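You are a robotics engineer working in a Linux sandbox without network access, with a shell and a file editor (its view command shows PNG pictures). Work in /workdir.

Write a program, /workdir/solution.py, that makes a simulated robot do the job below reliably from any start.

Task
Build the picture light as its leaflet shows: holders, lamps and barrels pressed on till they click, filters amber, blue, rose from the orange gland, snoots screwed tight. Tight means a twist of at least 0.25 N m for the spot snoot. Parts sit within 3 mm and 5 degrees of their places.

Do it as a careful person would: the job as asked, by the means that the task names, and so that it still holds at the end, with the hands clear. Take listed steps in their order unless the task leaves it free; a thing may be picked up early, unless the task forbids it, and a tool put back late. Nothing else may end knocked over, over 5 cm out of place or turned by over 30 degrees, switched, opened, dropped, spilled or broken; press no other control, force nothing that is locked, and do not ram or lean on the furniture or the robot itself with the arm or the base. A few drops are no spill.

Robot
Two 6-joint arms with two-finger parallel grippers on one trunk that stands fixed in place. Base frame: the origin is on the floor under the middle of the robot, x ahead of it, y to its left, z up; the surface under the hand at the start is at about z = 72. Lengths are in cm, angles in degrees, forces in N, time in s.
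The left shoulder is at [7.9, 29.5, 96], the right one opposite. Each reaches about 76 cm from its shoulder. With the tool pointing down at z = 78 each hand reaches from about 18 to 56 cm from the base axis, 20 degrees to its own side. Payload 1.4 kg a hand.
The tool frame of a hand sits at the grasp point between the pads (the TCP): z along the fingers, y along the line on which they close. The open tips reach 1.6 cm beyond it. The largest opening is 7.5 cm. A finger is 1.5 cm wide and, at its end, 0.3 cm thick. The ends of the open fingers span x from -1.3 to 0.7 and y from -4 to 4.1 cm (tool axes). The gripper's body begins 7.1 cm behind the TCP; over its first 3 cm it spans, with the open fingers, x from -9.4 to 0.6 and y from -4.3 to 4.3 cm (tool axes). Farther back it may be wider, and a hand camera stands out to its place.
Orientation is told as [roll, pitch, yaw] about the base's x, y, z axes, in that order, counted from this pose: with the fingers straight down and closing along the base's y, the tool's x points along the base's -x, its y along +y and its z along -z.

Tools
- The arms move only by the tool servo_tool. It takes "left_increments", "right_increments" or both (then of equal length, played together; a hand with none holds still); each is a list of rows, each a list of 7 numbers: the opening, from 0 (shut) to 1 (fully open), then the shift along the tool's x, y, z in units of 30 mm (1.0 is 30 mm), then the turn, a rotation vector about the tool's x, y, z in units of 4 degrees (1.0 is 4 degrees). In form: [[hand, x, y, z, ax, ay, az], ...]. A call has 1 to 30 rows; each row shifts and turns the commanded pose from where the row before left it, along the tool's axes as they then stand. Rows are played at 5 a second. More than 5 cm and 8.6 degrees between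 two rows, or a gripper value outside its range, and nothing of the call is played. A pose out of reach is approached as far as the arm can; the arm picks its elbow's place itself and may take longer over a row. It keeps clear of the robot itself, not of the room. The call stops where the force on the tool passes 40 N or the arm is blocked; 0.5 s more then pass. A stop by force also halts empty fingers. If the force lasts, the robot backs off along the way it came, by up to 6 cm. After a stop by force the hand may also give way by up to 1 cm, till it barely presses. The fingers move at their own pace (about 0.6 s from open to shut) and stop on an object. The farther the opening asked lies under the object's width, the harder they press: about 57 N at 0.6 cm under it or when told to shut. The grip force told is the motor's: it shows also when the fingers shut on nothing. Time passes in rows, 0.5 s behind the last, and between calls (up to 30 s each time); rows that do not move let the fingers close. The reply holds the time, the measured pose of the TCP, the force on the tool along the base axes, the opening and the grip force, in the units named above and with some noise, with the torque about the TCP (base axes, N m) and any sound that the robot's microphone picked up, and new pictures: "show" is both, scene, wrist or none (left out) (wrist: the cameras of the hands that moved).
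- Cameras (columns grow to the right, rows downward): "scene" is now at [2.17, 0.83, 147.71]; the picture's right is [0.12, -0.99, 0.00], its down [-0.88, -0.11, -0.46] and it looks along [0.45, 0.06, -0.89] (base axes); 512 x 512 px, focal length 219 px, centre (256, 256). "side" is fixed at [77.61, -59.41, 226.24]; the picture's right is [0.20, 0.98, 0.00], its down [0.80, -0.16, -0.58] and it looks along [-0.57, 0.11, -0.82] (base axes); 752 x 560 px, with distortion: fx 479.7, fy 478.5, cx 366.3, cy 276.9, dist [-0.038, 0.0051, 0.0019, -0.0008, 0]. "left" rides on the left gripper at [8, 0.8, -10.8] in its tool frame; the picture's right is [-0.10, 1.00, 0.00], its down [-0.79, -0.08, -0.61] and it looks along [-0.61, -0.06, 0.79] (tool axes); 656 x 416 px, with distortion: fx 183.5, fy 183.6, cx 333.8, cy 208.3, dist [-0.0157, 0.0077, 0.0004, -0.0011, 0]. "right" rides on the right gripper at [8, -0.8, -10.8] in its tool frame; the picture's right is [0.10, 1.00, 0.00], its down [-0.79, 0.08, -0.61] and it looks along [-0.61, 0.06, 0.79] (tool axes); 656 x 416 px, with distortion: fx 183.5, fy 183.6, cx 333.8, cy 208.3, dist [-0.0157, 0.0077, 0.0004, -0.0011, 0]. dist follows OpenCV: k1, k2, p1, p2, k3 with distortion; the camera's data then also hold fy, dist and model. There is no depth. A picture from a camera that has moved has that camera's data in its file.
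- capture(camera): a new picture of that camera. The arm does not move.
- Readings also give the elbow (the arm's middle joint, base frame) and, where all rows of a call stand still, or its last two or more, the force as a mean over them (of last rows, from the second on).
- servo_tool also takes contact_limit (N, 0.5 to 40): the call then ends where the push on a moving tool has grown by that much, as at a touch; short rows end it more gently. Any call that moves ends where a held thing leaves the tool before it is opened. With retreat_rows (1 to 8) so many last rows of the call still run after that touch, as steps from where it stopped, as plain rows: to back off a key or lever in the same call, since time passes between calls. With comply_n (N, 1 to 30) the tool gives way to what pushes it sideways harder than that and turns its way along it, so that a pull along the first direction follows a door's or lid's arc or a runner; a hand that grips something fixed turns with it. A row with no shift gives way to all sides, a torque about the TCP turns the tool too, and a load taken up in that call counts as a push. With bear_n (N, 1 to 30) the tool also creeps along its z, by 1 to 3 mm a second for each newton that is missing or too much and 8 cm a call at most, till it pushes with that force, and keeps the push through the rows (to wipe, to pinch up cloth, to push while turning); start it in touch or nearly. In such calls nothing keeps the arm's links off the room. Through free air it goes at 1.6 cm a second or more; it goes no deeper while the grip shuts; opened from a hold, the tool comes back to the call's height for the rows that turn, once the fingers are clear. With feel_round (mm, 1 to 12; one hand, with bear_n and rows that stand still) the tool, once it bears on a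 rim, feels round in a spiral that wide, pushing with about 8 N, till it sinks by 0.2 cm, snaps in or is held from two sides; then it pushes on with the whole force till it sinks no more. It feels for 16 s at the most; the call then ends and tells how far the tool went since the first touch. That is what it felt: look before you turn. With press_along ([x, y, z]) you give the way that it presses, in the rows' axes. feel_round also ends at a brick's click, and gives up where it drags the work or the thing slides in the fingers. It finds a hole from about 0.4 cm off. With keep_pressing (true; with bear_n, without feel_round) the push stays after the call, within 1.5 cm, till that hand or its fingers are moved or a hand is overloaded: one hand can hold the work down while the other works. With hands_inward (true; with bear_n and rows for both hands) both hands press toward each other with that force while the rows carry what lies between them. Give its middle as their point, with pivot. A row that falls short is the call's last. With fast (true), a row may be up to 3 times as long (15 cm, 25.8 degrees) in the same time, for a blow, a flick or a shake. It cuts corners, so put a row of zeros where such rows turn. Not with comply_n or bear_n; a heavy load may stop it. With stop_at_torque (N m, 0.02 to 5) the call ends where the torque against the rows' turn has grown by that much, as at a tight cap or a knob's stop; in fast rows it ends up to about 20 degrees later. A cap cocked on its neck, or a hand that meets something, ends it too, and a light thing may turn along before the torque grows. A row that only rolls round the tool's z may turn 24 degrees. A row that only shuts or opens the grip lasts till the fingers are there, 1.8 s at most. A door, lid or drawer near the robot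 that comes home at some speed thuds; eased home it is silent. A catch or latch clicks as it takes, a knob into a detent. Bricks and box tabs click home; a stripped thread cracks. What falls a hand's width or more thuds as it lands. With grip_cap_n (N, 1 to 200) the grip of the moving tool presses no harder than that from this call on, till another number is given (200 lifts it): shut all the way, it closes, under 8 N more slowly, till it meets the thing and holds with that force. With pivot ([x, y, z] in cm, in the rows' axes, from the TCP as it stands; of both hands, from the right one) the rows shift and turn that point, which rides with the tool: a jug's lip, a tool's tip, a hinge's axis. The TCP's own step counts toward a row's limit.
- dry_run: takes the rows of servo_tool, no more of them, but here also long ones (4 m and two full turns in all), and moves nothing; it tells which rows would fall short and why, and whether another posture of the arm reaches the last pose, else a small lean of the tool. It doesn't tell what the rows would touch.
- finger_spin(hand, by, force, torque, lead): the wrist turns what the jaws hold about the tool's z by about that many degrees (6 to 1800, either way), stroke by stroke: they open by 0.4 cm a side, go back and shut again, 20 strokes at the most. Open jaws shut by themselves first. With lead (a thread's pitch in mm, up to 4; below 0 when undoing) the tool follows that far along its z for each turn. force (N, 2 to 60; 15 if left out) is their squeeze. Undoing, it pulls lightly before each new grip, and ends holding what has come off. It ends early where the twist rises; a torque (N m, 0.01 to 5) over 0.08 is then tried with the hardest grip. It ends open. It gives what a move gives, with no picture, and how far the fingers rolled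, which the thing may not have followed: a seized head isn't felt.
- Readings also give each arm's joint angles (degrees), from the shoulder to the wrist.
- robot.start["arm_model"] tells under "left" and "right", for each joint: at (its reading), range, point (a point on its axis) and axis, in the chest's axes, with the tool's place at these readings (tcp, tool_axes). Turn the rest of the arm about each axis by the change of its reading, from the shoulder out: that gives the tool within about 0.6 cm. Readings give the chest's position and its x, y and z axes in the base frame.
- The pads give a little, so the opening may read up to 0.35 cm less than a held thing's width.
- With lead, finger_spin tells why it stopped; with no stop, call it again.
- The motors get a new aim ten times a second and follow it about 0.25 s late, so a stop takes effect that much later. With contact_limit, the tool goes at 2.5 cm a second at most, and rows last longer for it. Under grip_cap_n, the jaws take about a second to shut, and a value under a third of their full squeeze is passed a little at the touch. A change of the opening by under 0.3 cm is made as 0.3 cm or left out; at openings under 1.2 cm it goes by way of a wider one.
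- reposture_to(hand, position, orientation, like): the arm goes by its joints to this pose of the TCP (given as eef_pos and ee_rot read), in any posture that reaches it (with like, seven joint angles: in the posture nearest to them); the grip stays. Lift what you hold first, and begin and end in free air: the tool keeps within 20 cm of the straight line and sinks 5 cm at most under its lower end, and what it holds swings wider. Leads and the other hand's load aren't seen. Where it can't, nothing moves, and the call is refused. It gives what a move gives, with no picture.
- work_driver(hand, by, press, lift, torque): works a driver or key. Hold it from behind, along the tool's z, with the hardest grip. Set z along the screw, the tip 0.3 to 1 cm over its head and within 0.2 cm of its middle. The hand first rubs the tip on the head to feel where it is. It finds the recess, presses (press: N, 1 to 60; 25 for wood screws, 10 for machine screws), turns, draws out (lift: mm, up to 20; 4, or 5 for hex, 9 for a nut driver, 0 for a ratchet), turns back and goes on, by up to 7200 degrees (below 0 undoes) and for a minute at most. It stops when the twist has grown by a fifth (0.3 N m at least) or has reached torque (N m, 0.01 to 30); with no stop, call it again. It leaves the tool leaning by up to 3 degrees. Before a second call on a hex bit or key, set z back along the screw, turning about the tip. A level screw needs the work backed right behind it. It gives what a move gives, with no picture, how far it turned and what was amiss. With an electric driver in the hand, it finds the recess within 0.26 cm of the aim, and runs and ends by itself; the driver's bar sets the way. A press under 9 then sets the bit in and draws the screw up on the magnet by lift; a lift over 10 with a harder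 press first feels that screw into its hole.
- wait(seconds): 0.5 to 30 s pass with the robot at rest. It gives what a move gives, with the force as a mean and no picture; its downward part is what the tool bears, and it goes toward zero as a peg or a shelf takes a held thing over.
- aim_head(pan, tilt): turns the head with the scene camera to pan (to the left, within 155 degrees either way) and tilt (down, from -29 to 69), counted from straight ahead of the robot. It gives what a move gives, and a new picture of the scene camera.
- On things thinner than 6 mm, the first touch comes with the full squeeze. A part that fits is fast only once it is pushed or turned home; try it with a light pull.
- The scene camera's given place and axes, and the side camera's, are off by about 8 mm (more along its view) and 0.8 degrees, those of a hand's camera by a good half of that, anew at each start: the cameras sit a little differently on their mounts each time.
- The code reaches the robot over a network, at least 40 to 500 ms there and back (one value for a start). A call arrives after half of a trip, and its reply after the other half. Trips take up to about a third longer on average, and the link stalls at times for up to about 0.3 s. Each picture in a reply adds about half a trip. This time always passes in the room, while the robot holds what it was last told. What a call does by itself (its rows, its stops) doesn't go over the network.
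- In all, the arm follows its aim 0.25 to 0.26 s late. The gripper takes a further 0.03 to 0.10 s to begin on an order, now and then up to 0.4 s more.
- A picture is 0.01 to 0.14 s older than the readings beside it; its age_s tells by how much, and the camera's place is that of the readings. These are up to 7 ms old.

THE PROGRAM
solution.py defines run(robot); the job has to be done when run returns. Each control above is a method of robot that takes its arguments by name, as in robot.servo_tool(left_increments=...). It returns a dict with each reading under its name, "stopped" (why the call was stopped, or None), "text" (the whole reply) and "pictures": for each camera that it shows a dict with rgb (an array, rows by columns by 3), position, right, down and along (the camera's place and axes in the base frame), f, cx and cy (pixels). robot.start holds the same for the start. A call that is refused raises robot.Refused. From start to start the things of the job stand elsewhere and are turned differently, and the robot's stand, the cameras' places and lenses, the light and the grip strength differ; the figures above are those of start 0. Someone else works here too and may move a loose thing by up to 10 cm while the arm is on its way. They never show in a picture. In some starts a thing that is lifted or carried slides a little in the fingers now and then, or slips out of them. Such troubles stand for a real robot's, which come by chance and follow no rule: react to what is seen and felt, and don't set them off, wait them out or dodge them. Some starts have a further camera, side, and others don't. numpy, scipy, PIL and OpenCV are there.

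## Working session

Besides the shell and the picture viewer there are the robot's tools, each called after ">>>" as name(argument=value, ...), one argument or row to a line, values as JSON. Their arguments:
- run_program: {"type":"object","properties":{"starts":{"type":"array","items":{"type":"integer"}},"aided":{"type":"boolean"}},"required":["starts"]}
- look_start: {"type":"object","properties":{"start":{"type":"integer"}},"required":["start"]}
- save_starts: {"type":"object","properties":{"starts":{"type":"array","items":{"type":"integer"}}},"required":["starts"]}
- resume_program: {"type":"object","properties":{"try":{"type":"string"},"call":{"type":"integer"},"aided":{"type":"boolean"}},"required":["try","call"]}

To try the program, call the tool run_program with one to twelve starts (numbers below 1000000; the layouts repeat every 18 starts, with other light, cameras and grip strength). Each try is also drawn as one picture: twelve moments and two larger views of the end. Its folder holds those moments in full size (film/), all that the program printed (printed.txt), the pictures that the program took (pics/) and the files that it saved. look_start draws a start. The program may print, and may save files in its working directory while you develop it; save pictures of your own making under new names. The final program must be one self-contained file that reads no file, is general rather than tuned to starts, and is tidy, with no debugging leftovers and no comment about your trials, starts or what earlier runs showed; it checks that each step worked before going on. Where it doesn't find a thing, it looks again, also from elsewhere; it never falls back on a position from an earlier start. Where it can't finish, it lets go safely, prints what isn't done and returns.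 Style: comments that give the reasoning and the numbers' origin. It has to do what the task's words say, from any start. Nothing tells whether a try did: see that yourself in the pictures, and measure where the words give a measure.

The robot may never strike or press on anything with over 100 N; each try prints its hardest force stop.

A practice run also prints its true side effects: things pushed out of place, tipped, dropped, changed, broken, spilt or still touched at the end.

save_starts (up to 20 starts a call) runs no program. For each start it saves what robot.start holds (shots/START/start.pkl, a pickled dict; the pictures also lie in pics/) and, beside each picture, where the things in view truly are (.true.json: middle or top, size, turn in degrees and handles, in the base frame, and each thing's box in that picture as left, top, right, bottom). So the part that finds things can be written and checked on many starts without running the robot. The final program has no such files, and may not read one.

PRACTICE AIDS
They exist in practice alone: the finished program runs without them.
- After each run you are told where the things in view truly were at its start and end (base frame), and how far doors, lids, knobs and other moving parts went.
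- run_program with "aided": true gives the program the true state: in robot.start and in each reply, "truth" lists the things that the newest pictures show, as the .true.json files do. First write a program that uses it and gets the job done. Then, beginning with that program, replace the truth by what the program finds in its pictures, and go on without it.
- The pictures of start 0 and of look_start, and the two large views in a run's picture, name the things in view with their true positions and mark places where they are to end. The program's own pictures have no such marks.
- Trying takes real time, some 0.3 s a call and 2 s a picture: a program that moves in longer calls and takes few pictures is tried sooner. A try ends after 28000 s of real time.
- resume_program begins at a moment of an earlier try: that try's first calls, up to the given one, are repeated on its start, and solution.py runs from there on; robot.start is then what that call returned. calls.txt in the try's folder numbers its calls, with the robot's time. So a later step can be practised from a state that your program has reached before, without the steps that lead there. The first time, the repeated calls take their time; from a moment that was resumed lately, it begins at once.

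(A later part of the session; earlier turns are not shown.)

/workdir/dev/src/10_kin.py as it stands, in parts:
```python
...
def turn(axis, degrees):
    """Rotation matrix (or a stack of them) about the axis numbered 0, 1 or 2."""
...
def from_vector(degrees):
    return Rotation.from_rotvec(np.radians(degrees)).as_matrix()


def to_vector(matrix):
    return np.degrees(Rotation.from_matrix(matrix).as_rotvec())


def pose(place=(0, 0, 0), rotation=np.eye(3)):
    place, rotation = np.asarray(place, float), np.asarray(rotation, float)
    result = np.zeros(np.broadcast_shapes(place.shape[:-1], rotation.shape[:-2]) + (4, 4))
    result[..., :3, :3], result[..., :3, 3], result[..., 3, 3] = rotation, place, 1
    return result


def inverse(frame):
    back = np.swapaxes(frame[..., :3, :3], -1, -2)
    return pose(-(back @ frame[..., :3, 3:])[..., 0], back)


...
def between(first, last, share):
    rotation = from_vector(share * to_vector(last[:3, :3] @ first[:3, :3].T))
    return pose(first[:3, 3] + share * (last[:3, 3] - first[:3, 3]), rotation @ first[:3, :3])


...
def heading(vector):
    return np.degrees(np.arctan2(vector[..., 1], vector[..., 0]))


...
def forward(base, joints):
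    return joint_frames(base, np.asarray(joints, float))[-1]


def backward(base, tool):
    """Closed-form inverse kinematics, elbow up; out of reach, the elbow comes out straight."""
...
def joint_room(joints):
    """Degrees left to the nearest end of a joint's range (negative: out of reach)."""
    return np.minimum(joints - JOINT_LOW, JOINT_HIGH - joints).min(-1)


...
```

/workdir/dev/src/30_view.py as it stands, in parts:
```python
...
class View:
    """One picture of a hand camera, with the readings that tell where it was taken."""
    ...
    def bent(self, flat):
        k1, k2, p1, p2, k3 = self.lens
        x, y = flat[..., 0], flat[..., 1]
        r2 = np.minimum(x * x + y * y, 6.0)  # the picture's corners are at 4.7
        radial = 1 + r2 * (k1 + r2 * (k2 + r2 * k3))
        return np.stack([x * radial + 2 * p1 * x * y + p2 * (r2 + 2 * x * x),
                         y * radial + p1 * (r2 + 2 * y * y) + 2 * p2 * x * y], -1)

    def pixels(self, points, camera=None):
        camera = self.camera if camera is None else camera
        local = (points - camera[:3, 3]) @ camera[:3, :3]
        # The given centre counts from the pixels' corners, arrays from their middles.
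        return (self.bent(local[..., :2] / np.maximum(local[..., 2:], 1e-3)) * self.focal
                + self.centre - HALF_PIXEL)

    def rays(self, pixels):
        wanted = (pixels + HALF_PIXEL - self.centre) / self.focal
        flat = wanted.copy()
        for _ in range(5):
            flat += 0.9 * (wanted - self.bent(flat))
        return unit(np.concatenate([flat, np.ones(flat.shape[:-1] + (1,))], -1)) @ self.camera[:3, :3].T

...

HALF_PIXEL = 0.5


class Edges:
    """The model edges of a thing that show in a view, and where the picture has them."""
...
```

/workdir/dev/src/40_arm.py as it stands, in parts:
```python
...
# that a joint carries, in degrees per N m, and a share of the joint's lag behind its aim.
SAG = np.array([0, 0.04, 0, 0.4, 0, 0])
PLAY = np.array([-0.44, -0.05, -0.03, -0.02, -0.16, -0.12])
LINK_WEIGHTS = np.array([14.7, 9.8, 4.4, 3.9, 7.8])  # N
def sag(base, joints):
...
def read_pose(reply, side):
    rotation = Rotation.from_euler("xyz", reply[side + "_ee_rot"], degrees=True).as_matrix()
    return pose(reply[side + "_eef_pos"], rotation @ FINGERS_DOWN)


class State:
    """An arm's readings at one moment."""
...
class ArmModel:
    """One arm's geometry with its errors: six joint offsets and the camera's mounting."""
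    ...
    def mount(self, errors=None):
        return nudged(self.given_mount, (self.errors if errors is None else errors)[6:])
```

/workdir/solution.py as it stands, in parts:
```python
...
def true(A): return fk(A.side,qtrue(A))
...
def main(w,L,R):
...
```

View /workdir/dev/m.png

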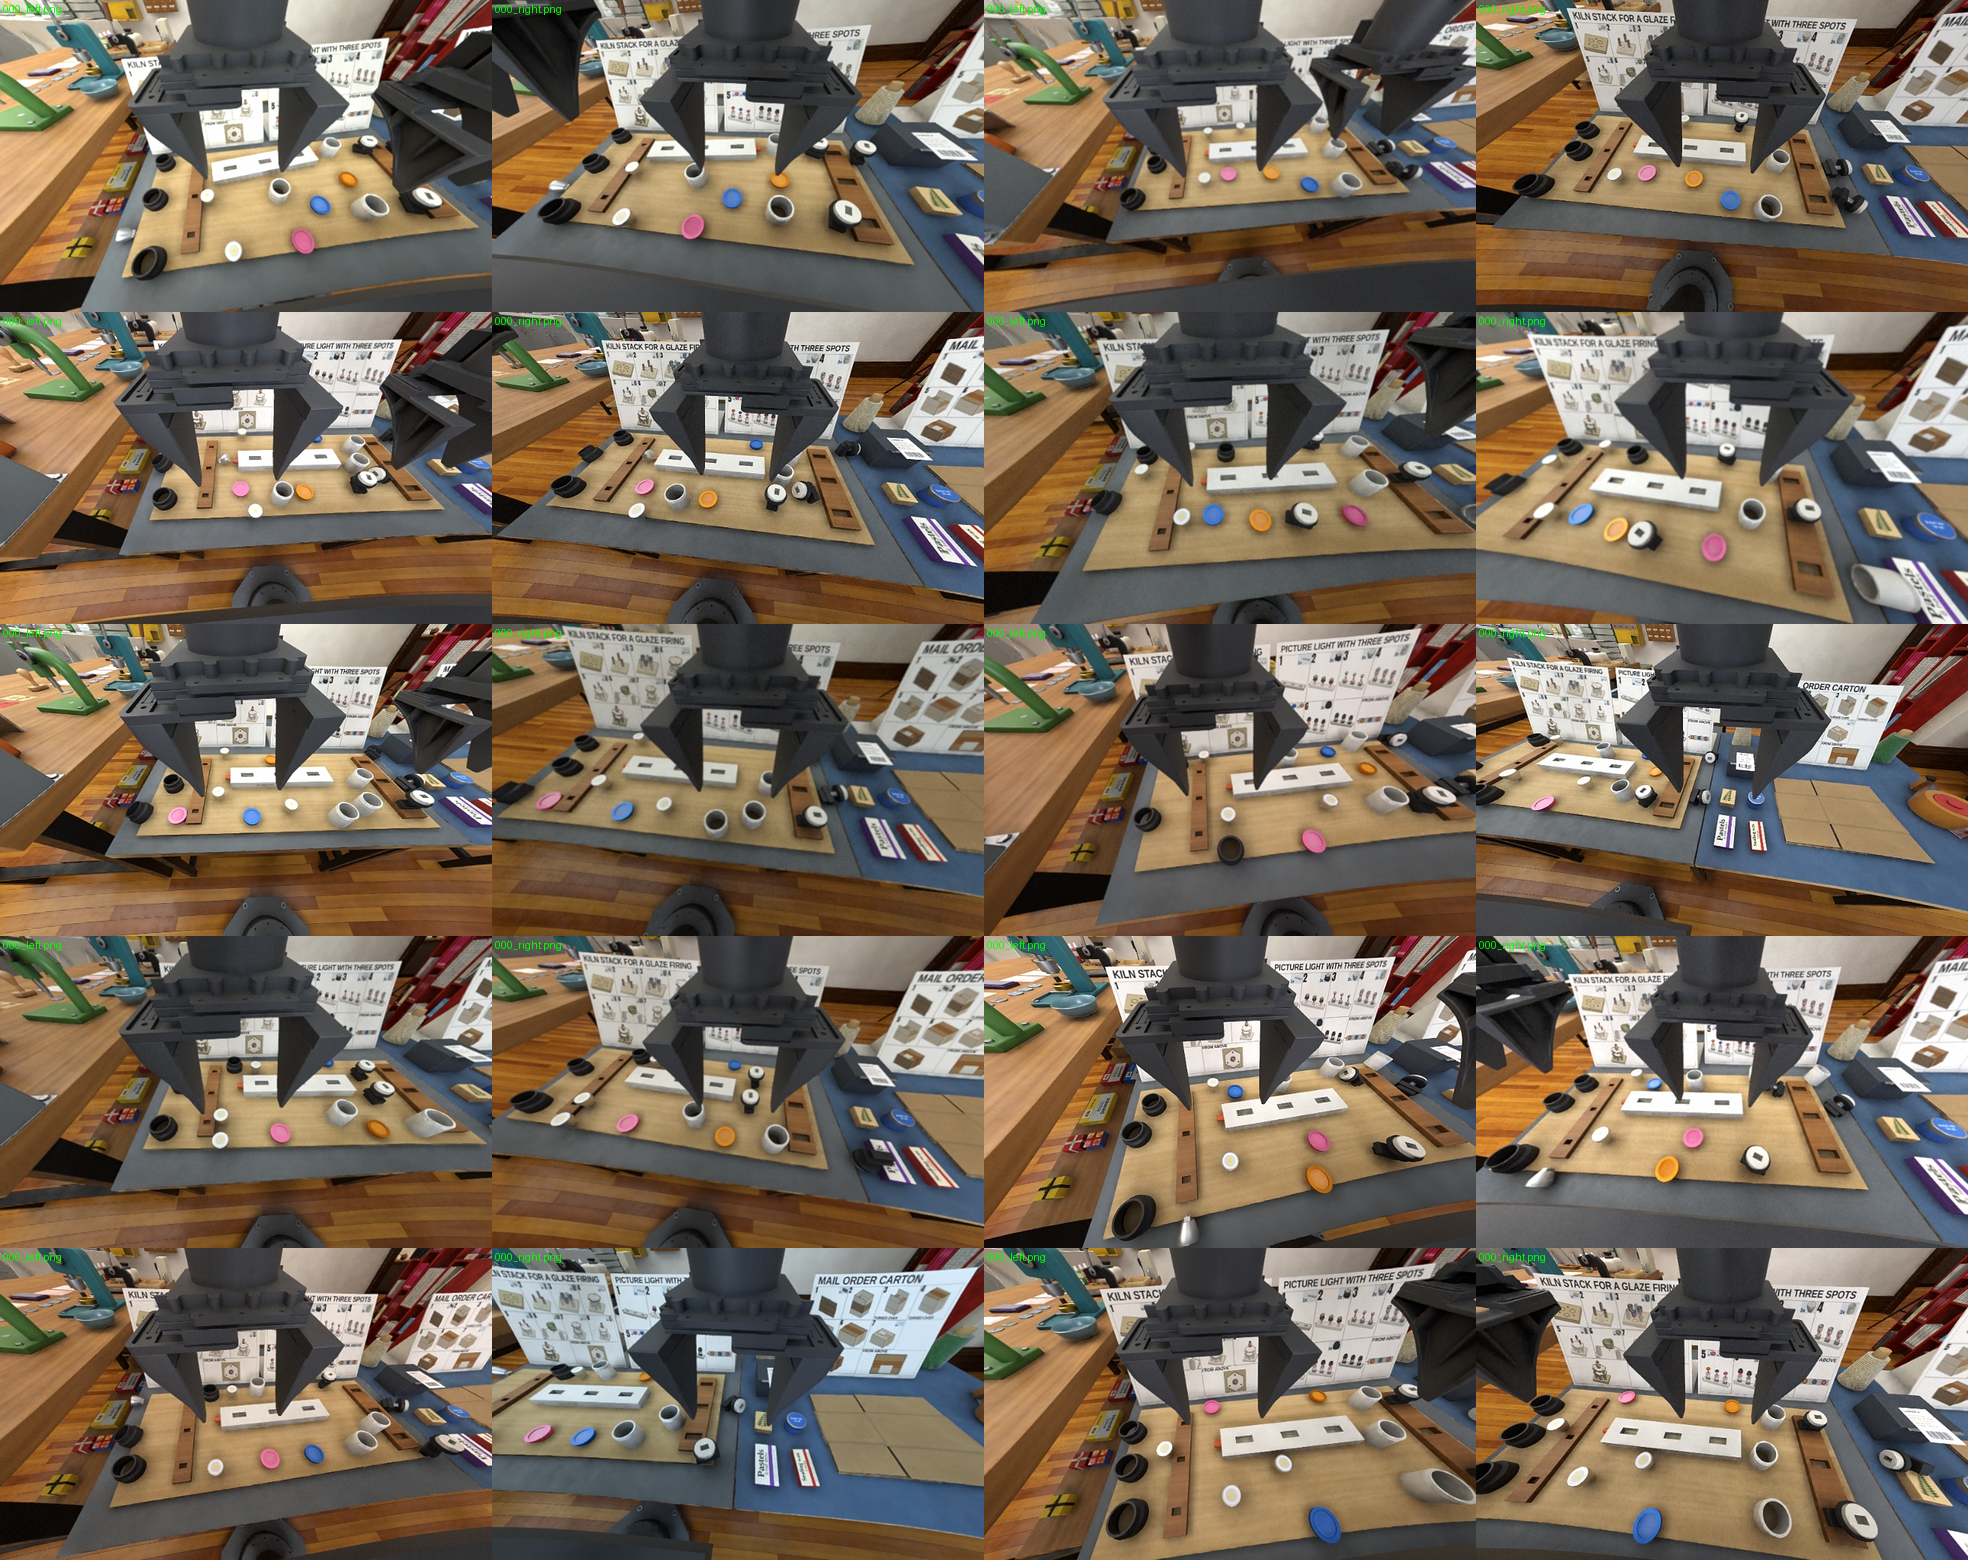

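```bash
cd /workdir; python3 - <<'E'
import re
p='dev/src/40_arm.py';s=open(p).read()
s=s.replace("SAG = np.array([0, 0.04, 0, 0.4, 0, 0])","SAG = np.array([0, 0.12, 0, 0.58, 0, 0])").replace("PLAY = np.array([-0.44, -0.05, -0.03, -0.02, -0.16, -0.12])","PLAY = np.array([-0.40, -0.08, -0.04, -0.03, -0.13, -0.11])")
open(p,'w').write(s)
p='dev/src/30_view.py';s=open(p).read()
s=s.replace('''        # The given centre counts from the pixels' corners, arrays from their middles.
        return (self.bent(local[..., :2] / np.maximum(local[..., 2:], 1e-3)) * self.focal
                + self.centre - HALF_PIXEL)
''','''        return self.bent(local[..., :2] / np.maximum(local[..., 2:], 1e-3)) * self.focal + self.centre
''').replace("(pixels + HALF_PIXEL - self.centre)","(pixels - self.centre)").replace("HALF_PIXEL = 0.5\n\n\n","")
open(p,'w').write(s)
E
cat > dev/src/45_motion.py <<'E'

# How far a joint that has slid comes to rest short of its aim (degrees, measured).
FRICTION = np.array([0.33, 1.15, 1.0, 0.75, 0.55, 0.7])


class Arm(ArmModel):
    """An arm that is told true poses: it allows for the readings' errors and for friction."""

    def __init__(self, robot, side):
        super().__init__(side, robot.start)
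        self.robot, self.aim, self.opening, self.other = robot, None, 1.0, None
        self.outward = 1 if side == "left" else -1
        self.read(robot.start)

    def read(self, reply):
        self.reply, self.state = reply, State(self.side, self.base, reply, self.aim)

    @property
    def joints(self):
        return self.state.joints + self.state.bend + self.errors[:6]

    @property
    def tool(self):
        return forward(self.base, self.joints)

    def call(self, control, **arguments):
        reply = getattr(self.robot, control)(**arguments)
        self.read(reply)
        self.other.read(reply)
        return reply

    def forget_aim(self):
        """After a stop or a push the commanded pose is unknown: set it to the read one."""
        self.aim = self.state.read
        self.call("reposture_to", hand=self.side, position=self.reply[self.side + "_eef_pos"],
                  orientation=self.reply[self.side + "_ee_rot"])

    def aims_along(self, path, stride):
        """The commanded poses that lead the true joints through the path's corners."""
        corners = [self.joints, *path]
        steps = [corners[0]]
        for first, last in zip(corners, corners[1:]):
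            tools = forward(self.base, np.linspace(first, last, 9))
            length = np.linalg.norm(np.diff(tools[:, :3, 3], axis=0), axis=1).max()
            angle = np.linalg.norm(to_vector(tools[1:, :3, :3] @ inverse(tools[:-1])[:, :3, :3]), axis=1).max()
            count = int(np.ceil(8 * max(length / stride, angle / (2 * stride), 1e-3)))
            steps.extend(np.linspace(first, last, count + 1)[1:])
        steps = np.array(steps)
        aims, ahead, resting = [], np.zeros(6), steps[0]
        for step in steps[1:]:
            # A joint that is to move is aimed ahead by its friction; the others rest.
            moving = np.abs(step - resting) > 0.1
            ahead = np.where(moving, FRICTION * np.sign(step - resting), ahead)
            resting = np.where(moving, step, resting)
            bend = sag(self.base, step) + PLAY * np.clip(ahead, -1, 1)
            aims.append(forward(self.base, step - self.errors[:6] - bend + ahead))
        return aims

    def rows_to(self, aims):
        """The rows through these commanded poses, in steps of at most 4.8 cm and 8.4 degrees."""
        rows = []
        for aim in aims:
            first = self.aim
            step = inverse(first) @ aim
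            count = int(max(np.linalg.norm(step[:3, 3]) / 4.8, np.linalg.norm(to_vector(step[:3, :3])) / 8.4)) + 1
            for share in np.arange(1, count + 1) / count:
                step = inverse(self.aim) @ between(first, aim, share)
                rows.append([self.opening, *step[:3, 3] / 3, *to_vector(step[:3, :3]) / 4])
                self.aim = self.aim @ step
        return rows

    def still(self, count=1):
        return [[self.opening, 0, 0, 0, 0, 0, 0]] * count

    def play(self, rows, look=False, **options):
        """Play rows, 30 a call. Returns the last reply; the first stop ends the rows."""
        for first in range(0, len(rows), 30):
            shown = "wrist" if look and first + 30 >= len(rows) else "none"
            batch = {self.side + "_increments": np.array(rows[first:first + 30], float).tolist()}
            reply = self.call("servo_tool", show=shown, **batch, **options)
            if reply["stopped"]:
                self.aim = self.state.read
                break
        return reply

    def follow(self, path, stride=4.0, **options):
        return self.play(self.rows_to(self.aims_along(path, stride)) + self.still(), **options)

    def line_to(self, goal):
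        """The joints along a straight line from the tool to the goal."""
        count = int(np.linalg.norm(goal[:3, 3] - self.tool[:3, 3]) / 2) + 1
        return [backward(self.base, between(self.tool, goal, k / count)) for k in range(1, count + 1)]

    def view(self, reply=None):
        if reply is None or self.side not in reply["pictures"]:
            reply = self.robot.capture(camera=self.side)
        return View(self, reply["pictures"][self.side], self.state)


def leaning(arm, place, lean, yaw):
    """The tool at a place, turned by yaw and leaning away from the arm's base."""
    out = turn(2, heading(place - arm.base))
    return pose(place, out @ turn(1, -lean) @ out.T @ turn(2, yaw) @ FINGERS_DOWN)
E
cat > dev/xbase.py <<'E'

import pickle,sys,os,time
np.set_printoptions(precision=2,suppress=True,linewidth=200)
LOG=[];ARMS={};TAG=[None]
class Spy:
    def __init__(s,r): s.r=r;s.start=r.start;s.Refused=r.Refused;LOG.append(dict(fn='start',kw={},rep=dict(r.start),aim={},tag=None))
    def __getattr__(s,n):
        def f(**kw):
            rep=getattr(s.r,n)(**kw)
            LOG.append(dict(fn=n,kw=kw,rep=dict(rep),aim={k:None if a.aim is None else a.aim.copy() for k,a in ARMS.items()},tag=TAG[0]))
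            for l in rep['text'].split('\n'):
                if l.strip() and not l.startswith(('left','right','chest','head','time_s','picture')): print('   |',len(LOG)-1,n,l[:400])
            return rep
        return f
def run(robot):
    sys.stdout=open('out.txt','w',buffering=1)
    robot=Spy(robot);L,R=Arm(robot,'left'),Arm(robot,'right');L.other,R.other=R,L;ARMS.update(left=L,right=R)
    try: main(robot,L,R)
    except Exception:
        import traceback;traceback.print_exc(file=sys.stdout)
    finally: pickle.dump(LOG,open('log.pkl','wb'))
E
cat > dev/mk.sh <<'E'
#!/bin/bash
(cat /workdir/dev/src/*.py /workdir/dev/xbase.py; cat) > /workdir/solution.py
E
cat >> dev/lib.py <<'E'
def load(run,tags=None):
    log=pickle.load(open(run+'/log.pkl','rb'))
    arms={s:ArmModel(s,log[0]['rep']) for s in('left','right')};V=[];last=None
    for i,e in enumerate(log):
        if 'left_eef_pos' in e['rep']: last=e
        if (tags is None or e.get('tag') in tags):
            for side,c in e['rep'].get('pictures',{}).items():
                if side in arms:
                    v=View(arms[side],c,State(side,arms[side].base,last['rep'],last['aim'].get(side)));v.i=i;v.entry=e;V.append(v)
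    return log,arms,V
E
cat > dev/t1.py <<'E'
exec(open('/workdir/dev/lib.py').read())
st=pickle.load(open('shots/0/start.pkl','rb'))
class R: start=st
for side in('left','right'):
    a=Arm(R,side)
    for (x,y,z,lean,yaw) in [(30,10,95,0,-20),(44,14,93,30,10),(42,30,97,15,-60),(42,46,93,25,-10),(30,50,95,0,-50),(28,36,92,0,30),(33,26,103,25,-20),(34,16,92,-10,-75)]:
        T=leaning(a,np.array([x,y*a.outward,z]),lean,yaw*a.outward);q=backward(a.base,T);C=T@a.mount()
        print(side,q,joint_room(q).round(),C[:3,3],C[:3,2])
E
python3 dev/t1.py
```

```text
left [-37.39  18.26  90.14  71.6   -0.    17.39] 11.0 [ 22.79  13.47 105.74] [ 0.55 -0.26 -0.79]
left [-19.05  13.17 104.46  32.43  -1.89  29.56] 43.0 [31.96 15.11 98.74] [ 0.91 -0.08 -0.41]
left [ -6.43  10.77  95.61  58.71   1.66 -53.79] 24.0 [ 36.04  37.29 106.52] [ 0.45 -0.56 -0.7 ]
left [ 20.02  13.13 102.96  38.96   1.66 -30.39] 43.0 [ 30.68  46.55 100.13] [ 0.85 -0.05 -0.52]
left [ 31.79   9.85 100.7   69.45  -0.   -81.79] 14.0 [ 25.49  56.6  105.74] [ 0.35 -0.5  -0.79]
left [ 17.63   1.46 116.91  61.63  -0.    12.37] 21.0 [ 20.71  32.71 102.74] [ 0.56  0.25 -0.79]
left [-10.52 -12.46 105.2   62.28   0.88  -9.68] 18.0 [ 22.01  30.03 109.5 ] [ 0.83 -0.31 -0.47]
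left [-31.64  26.25  87.83  75.88  -0.88 -43.44] 7.0 [ 34.44  23.03 103.39] [-0.03 -0.54 -0.84]
right [ 37.39  18.26  90.14  71.6   -0.   -17.39] 11.0 [ 22.83 -13.5  105.71] [ 0.55  0.26 -0.79]
right [ 19.05  13.17 104.46  32.43   1.89 -29.56] 43.0 [ 31.98 -15.15  98.71] [ 0.91  0.08 -0.41]
right [ 6.43 10.77 95.61 58.71 -1.66 53.79] 24.0 [ 36.09 -37.29 106.5 ] [ 0.45  0.56 -0.7 ]
right [-20.02  13.13 102.96  38.96  -1.66  30.39] 43.0 [ 30.72 -46.6  100.12] [ 0.85  0.04 -0.52]
right [-31.79   9.85 100.7   69.45  -0.    81.79] 14.0 [ 25.54 -56.62 105.71] [ 0.35  0.5  -0.79]
right [-17.63   1.46 116.91  61.63  -0.   -12.37] 21.0 [ 20.71 -32.75 102.71] [ 0.56 -0.25 -0.79]
right [ 10.52 -12.46 105.2   62.28  -0.88   9.68] 18.0 [ 22.05 -30.06 109.49] [ 0.83  0.3  -0.47]
right [31.64 26.25 87.83 75.88  0.88 43.44] 7.0 [ 34.48 -23.02 103.35] [-0.03  0.54 -0.84]
```

```bash
cd /workdir; dev/mk.sh <<'E'
def reach(a,place,yaw,lean=0):
    for l in range(lean,70,2):
        T=leaning(a,np.array(place,float),l,yaw);q=backward(a.base,T)
        if joint_room(q)>4 and q[2]>50: return q
def main(robot,L,R):
    bar=[t for t in robot.start['truth'] if t['name']=='ceiling bar'][0];bx,by=bar['centre'][:2];print(bar)
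    for a in (L,R): a.forget_aim()
    print(robot.dry_run(left_increments=[[1,1,0,0,0,0,0]])['text'])
    park=lambda a:backward(a.base,leaning(a,np.array([24,48*a.outward,96]),0,0))
    R.follow([park(R)])
    for a in (L,R):
        TAG[0]='cal'
        for (x,y,z,lean,yaw) in [(28,34,90,0,10),(40,28,93,15,-55),(33,16,90,-5,-80),(30,8,93,5,-15),(43,4,90,30,25)]:
            a.follow([backward(a.base,leaning(a,np.array([x,y*a.outward,z]),lean,yaw*a.outward))],look=True)
        TAG[0]='survey'
        for (dx,y,yaw,lean) in [(-8,2,0,0),(8,4,0,0),(8,20,0,0),(-8,18,0,0),(-8,34,0,0),(8,35,0,0),(6,48,10,0),(-8,48,10,0)]:
            q=reach(a,[bx+dx,by+y*a.outward-4,89],yaw*a.outward,lean)
            if q is None: print('no reach',dx,y);continue
            a.follow([q],look=True)
        TAG[0]=None
        a.follow([park(a)])
E
```

```text
(no output)
```

>>> run_program(
  starts=[18,19,20],
  aided=true,
)

```text
start 18: the program ran to its end; ended at 17 s after 8 calls; force stops 0; side effects: none; picture: runs/009_start18/film.png
truly, at the start (base frame, cm): ceiling bar middle [34.9, 5.8, 74.5], turned -89.0 degrees; amber filter middle [19.8, 2.1, 73.9], turned -14.0 degrees; blue filter middle [21.2, -6.7, 73.9], turned 89.0 degrees; rose filter middle [45.9, 1.7, 73.9], turned -91.0 degrees; lamp holder middle [22.2, -23.4, 76.2], turned -104.0 degrees; spot lamp middle [47.1, 29.6, 75.0], turned 62.0 degrees; spot barrel middle [18.5, -14.4, 75.7], turned 82.0 degrees; spot snoot middle [19.5, 43.2, 75.0], turned 11.0 degrees; lamp holder middle [45.6, -9.6, 76.2], turned -64.0 degrees; spot lamp middle [25.7, 22.6, 75.0], turned 7.0 degrees; spot barrel middle [35.8, -20.0, 75.7], turned 172.0 degrees; spot snoot middle [46.1, 18.2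, 75.0], turned 43.0 degrees; lamp holder middle [40.8, -38.0, 73.9], turned 178.0 degrees; spot lamp middle [21.7, 16.5, 75.0], turned 169.0 degrees; spot barrel middle [46.1, -23.7, 75.7], turned -113.0 degrees; spot snoot middle [36.0, 36.7, 75.0], turned 105.0 degrees
truly, at the end (base frame, cm): ceiling bar middle [34.9, 5.8, 74.5], turned -89.0 degrees; amber filter middle [19.8, 2.1, 73.9], turned -14.0 degrees; blue filter middle [21.2, -6.7, 73.9], turned 89.0 degrees; rose filter middle [45.9, 1.7, 73.9], turned -91.0 degrees; lamp holder middle [22.2, -23.4, 76.2], turned -104.0 degrees; spot lamp middle [47.1, 29.6, 75.0], turned 62.0 degrees; spot barrel middle [18.5, -14.4, 75.7], turned 82.0 degrees; spot snoot middle [19.5, 43.2, 75.0], turned 11.0 degrees; lamp holder middle [45.6, -9.6, 76.2], turned -64.0 degrees; spot lamp middle [25.7, 22.6, 75.0], turned 7.0 degrees; spot barrel middle [35.8, -20.0, 75.7], turned 172.0 degrees; spot snoot middle [46.1, 18.2, 75.0], turned 43.0 degrees; lamp holder middle [40.8, -38.0, 73.9], turned 178.0 degrees; spot lamp middle [21.7, 16.5, 75.0], turned 169.0 degrees; spot barrel middle [46.1, -23.7, 75.7], turned -113.0 degrees; spot snoot middle [36.0, 36.7, 75.0], turned 105.0 degrees

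start 19: the program ran to its end; ended at 16 s after 8 calls; force stops 0; side effects: none; picture: runs/009_start19/film.png
truly, at the start (base frame, cm): ceiling bar middle [46.3, 7.6, 74.5], turned 95.0 degrees; amber filter middle [37.4, -14.3, 73.9], turned -2.0 degrees; blue filter middle [31.4, -2.6, 73.9], turned 70.0 degrees; rose filter middle [24.3, 5.0, 73.9], turned 133.0 degrees; lamp holder middle [28.7, -24.7, 76.2], turned -20.0 degrees; spot lamp middle [24.2, 20.2, 75.0], turned -142.0 degrees; spot barrel middle [28.7, -12.9, 75.7], turned 116.0 degrees; spot snoot middle [24.5, 37.9, 75.0], turned -171.0 degrees; lamp holder middle [47.2, -25.0, 76.2], turned -117.0 degrees; spot lamp middle [36.9, 25.9, 75.0], turned -144.0 degrees; spot barrel middle [48.6, -14.0, 75.7], turned 3.0 degrees; spot snoot middle [38.6, 40.5, 75.0], turned 180.0 degrees; lamp holder middle [46.1, -36.0, 76.2], turned 164.0 degrees; spot lamp middle [30.9, 45.7, 73.3], turned -180.0 degrees; spot barrel middle [35.9, 7.1, 75.7], turned 119.0 degrees; spot snoot middle [51.2, 40.7, 75.0], turned -45.0 degrees
truly, at the end (base frame, cm): ceiling bar middle [46.3, 7.6, 74.5], turned 95.0 degrees; amber filter middle [37.4, -14.3, 73.9], turned -2.0 degrees; blue filter middle [31.4, -2.6, 73.9], turned 70.0 degrees; rose filter middle [24.3, 5.0, 73.9], turned 133.0 degrees; lamp holder middle [28.7, -24.7, 76.2], turned -20.0 degrees; spot lamp middle [24.2, 20.2, 75.0], turned -142.0 degrees; spot barrel middle [28.7, -12.9, 75.7], turned 116.0 degrees; spot snoot middle [24.5, 37.9, 75.0], turned -171.0 degrees; lamp holder middle [47.2, -25.0, 76.2], turned -117.0 degrees; spot lamp middle [36.9, 25.9, 75.0], turned -144.0 degrees; spot barrel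 middle [48.6, -14.0, 75.7], turned 3.0 degrees; spot snoot middle [38.6, 40.5, 75.0], turned 180.0 degrees; lamp holder middle [46.1, -36.0, 76.2], turned 164.0 degrees; spot lamp middle [30.9, 45.7, 73.3], turned -180.0 degrees; spot barrel middle [35.9, 7.1, 75.7], turned 119.0 degrees; spot snoot middle [51.2, 40.7, 75.0], turned -45.0 degrees

start 20: the program ran to its end; ended at 19 s after 9 calls; force stops 0; side effects: none; picture: runs/009_start20/film.png
truly, at the start (base frame, cm): ceiling bar middle [49.2, -1.8, 74.5], turned -92.0 degrees; amber filter middle [39.7, -5.0, 73.9], turned -83.0 degrees; blue filter middle [34.6, -14.9, 73.9], turned 1.0 degrees; rose filter middle [40.6, 8.2, 73.9], turned 99.0 degrees; lamp holder middle [36.6, -44.4, 74.4], turned 134.0 degrees; spot lamp middle [59.4, 14.1, 75.0], turned -118.0 degrees; spot barrel middle [32.8, -23.3, 75.7], turned 161.0 degrees; spot snoot middle [35.1, 35.5, 75.0], turned 80.0 degrees; lamp holder middle [46.0, -45.7, 73.9], turned 178.0 degrees; spot lamp middle [38.7, 15.2, 75.0], turned -124.0 degrees; spot barrel middle [46.0, -28.1, 75.7], turned -92.0 degrees; spot snoot middle [46.4, 31.4, 75.0], turned 168.0 degrees; lamp holder middle [60.8, -18.1, 76.2], turned -19.0 degrees; spot lamp middle [60.9, 1.3, 75.0], turned 122.0 degrees; spot barrel middle [58.4, -29.2, 75.7], turned -121.0 degrees; spot snoot middle [54.9, 33.8, 75.0], turned 169.0 degrees
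truly, at the end (base frame, cm): ceiling bar middle [49.2, -1.8, 74.5], turned -92.0 degrees; amber filter middle [39.7, -5.0, 73.9], turned -83.0 degrees; blue filter middle [34.6, -14.9, 73.9], turned 1.0 degrees; rose filter middle [40.6, 8.2, 73.9], turned 99.0 degrees; lamp holder middle [36.6, -44.4, 74.4], turned 134.0 degrees; spot lamp middle [59.4, 14.1, 75.0], turned -118.0 degrees; spot barrel middle [32.8, -23.3, 75.7], turned 161.0 degrees; spot snoot middle [35.1, 35.5, 75.0], turned 80.0 degrees; lamp holder middle [46.0, -45.7, 73.9], turned 178.0 degrees; spot lamp middle [38.7, 15.2, 75.0], turned -124.0 degrees; spot barrel middle [46.0, -28.1, 75.7], turned -92.0 degrees; spot snoot middle [46.4, 31.4, 75.0], turned 168.0 degrees; lamp holder middle [60.8, -18.1, 76.2], turned -19.0 degrees; spot lamp middle [60.9, 1.3, 75.0], turned 122.0 degrees; spot barrel middle [58.4, -29.2, 75.7], turned -121.0 degrees; spot snoot middle [54.9, 33.8, 75.0], turned 169.0 degrees
```

```bash
cd /workdir; ls runs; cat runs/*start18/out.txt | cut -c1-400 | head -30
```

```text
002_start3
003_start0
005_start0
006_start0
007_start0
008_start0
009_start18
009_start19
009_start20
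{'name': 'ceiling bar', 'centre': [34.9, 5.8, 74.5], 'size': [34.8, 6.8, 2.6], 'yaw': -89.0, 'tilt': 0, 'foot_top_z': [73.2, 75.8]}
   | 3 dry_run every row is in reach
every row is in reach
Traceback (most recent call last):
  File "solution.py", line 603, in run
    try: main(robot,L,R)
         ~~~~^^^^^^^^^^^
  File "solution.py", line 620, in main
    a.follow([backward(a.base,leaning(a,np.array([x,y*a.outward,z]),lean,yaw*a.outward))],look=True)
    ~~~~~~~~^^^^^^^^^^^^^^^^^^^^^^^^^^^^^^^^^^^^^^^^^^^^^^^^^^^^^^^^^^^^^^^^^^^^^^^^^^^^^^^^^^^^^^^^
  File "solution.py", line 569, in follow
    return self.play(self.rows_to(self.aims_along(path, stride)) + self.still(), **options)
                     ~~~~~~~~~~~~^^^^^^^^^^^^^^^^^^^^^^^^^^^^^^^
  File "solution.py", line 548, in rows_to
    for share in np.arange(1, count + 1) / count:
                 ~~~~~~~~~^^^^^^^^^^^^^^
ValueError: Maximum allowed size exceeded
```

```bash
cd /workdir; python3 - <<'E'
p='dev/src/45_motion.py';s=open(p).read()
s=s.replace('''                step = inverse(self.aim) @ between(first, aim, share)
                rows.append([self.opening, *step[:3, 3] / 3, *to_vector(step[:3, :3]) / 4])
                self.aim = self.aim @ step
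''','''                before, self.aim = self.aim, between(first, aim, share)
                step = inverse(before) @ self.aim
                rows.append([self.opening, *step[:3, 3] / 3, *to_vector(step[:3, :3]) / 4])
''')
open(p,'w').write(s)
s=open('solution.py').read();open('dev/main_survey.py','w').write(s[s.index('def reach(a,'):])
E
cat > dev/fake0.py <<'E'
"""kinematic stand-in: only to catch crashes"""
import pickle,sys,json,glob,os,numpy as np
os.makedirs('/tmp/fk',exist_ok=True);os.chdir('/tmp/fk')
G={};exec(compile(open('/workdir/solution.py').read(),'solution.py','exec'),G);globals().update({k:v for k,v in G.items() if k[0]!='_' and k not in('run',)})
class Fake:
    class Refused(Exception):pass
    def __init__(s,n):
        s.start=pickle.load(open(f'/workdir/shots/{n}/start.pkl','rb'));th={}
        for f in glob.glob(f'/workdir/shots/{n}/pics/*.true.json'):
            for t in json.load(open(f))['things']: th[(t['name'],tuple(t['centre']))]=t
        s.start['truth']=list(th.values());s.T={k:read_pose(s.start,k) for k in('left','right')};s.t=0;s.w={'left':7.5,'right':7.5}
        s.base={k:ArmModel(k,s.start).base for k in s.T}
    def rep(s,pics=()):
        r=dict(s.start);r['pictures']={k:s.start['pictures'][k] for k in pics};r['text']='';r['stopped']=None;r['time_s']=s.t
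        for k,T in s.T.items():
            r[k+'_eef_pos']=T[:3,3].round(2).tolist();r[k+'_ee_rot']=Rotation.from_matrix(T[:3,:3]@FINGERS_DOWN).as_euler('xyz',degrees=True).round(1).tolist();r[k+'_width']=s.w[k]
        return r
    def servo_tool(s,show='none',**kw):
        sides=[k for k in s.T if k+'_increments' in kw]
        for k in sides:
            rows=np.array(kw[k+'_increments']);assert 1<=len(rows)<=30
            for r in rows:
                assert 0<=r[0]<=1 and np.linalg.norm(r[1:4])*3<=5 and (np.linalg.norm(r[4:])*4<=8.6 or abs(r[1:6]).max()==0),r
                s.T[k]=s.T[k]@pose(r[1:4]*3,from_vector(r[4:]*4));s.t+=.2;s.w[k]=r[0]*7.5
                q=backward(s.base[k],s.T[k])
                if joint_room(q)<-5: print('FAKE: out of range',k,q,file=sys.stderr)
        s.t+=.8
        return s.rep(sides if show!='none' else ())
    def capture(s,camera): return dict(pictures={camera:s.start['pictures'][camera]},text='')
    def __getattr__(s,n): return lambda **kw:s.rep()
f=Fake(int(sys.argv[1]));G['run'](f);sys.stdout=sys.__stdout__;print('time',f.t);o=open('out.txt').read();print(o[-int(sys.argv[2]) if len(sys.argv)>2 else -700:])
E
dev/mk.sh < dev/main_survey.py; python3 dev/fake0.py 9
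```

```text
time 64.0000000000002
{'name': 'ceiling bar', 'centre': [54.6, 1.8, 74.5], 'size': [34.8, 6.8, 2.6], 'yaw': -92.0, 'tilt': 0, 'foot_top_z': [73.2, 75.8], 'box': [181, 201, 339, 231]}
```

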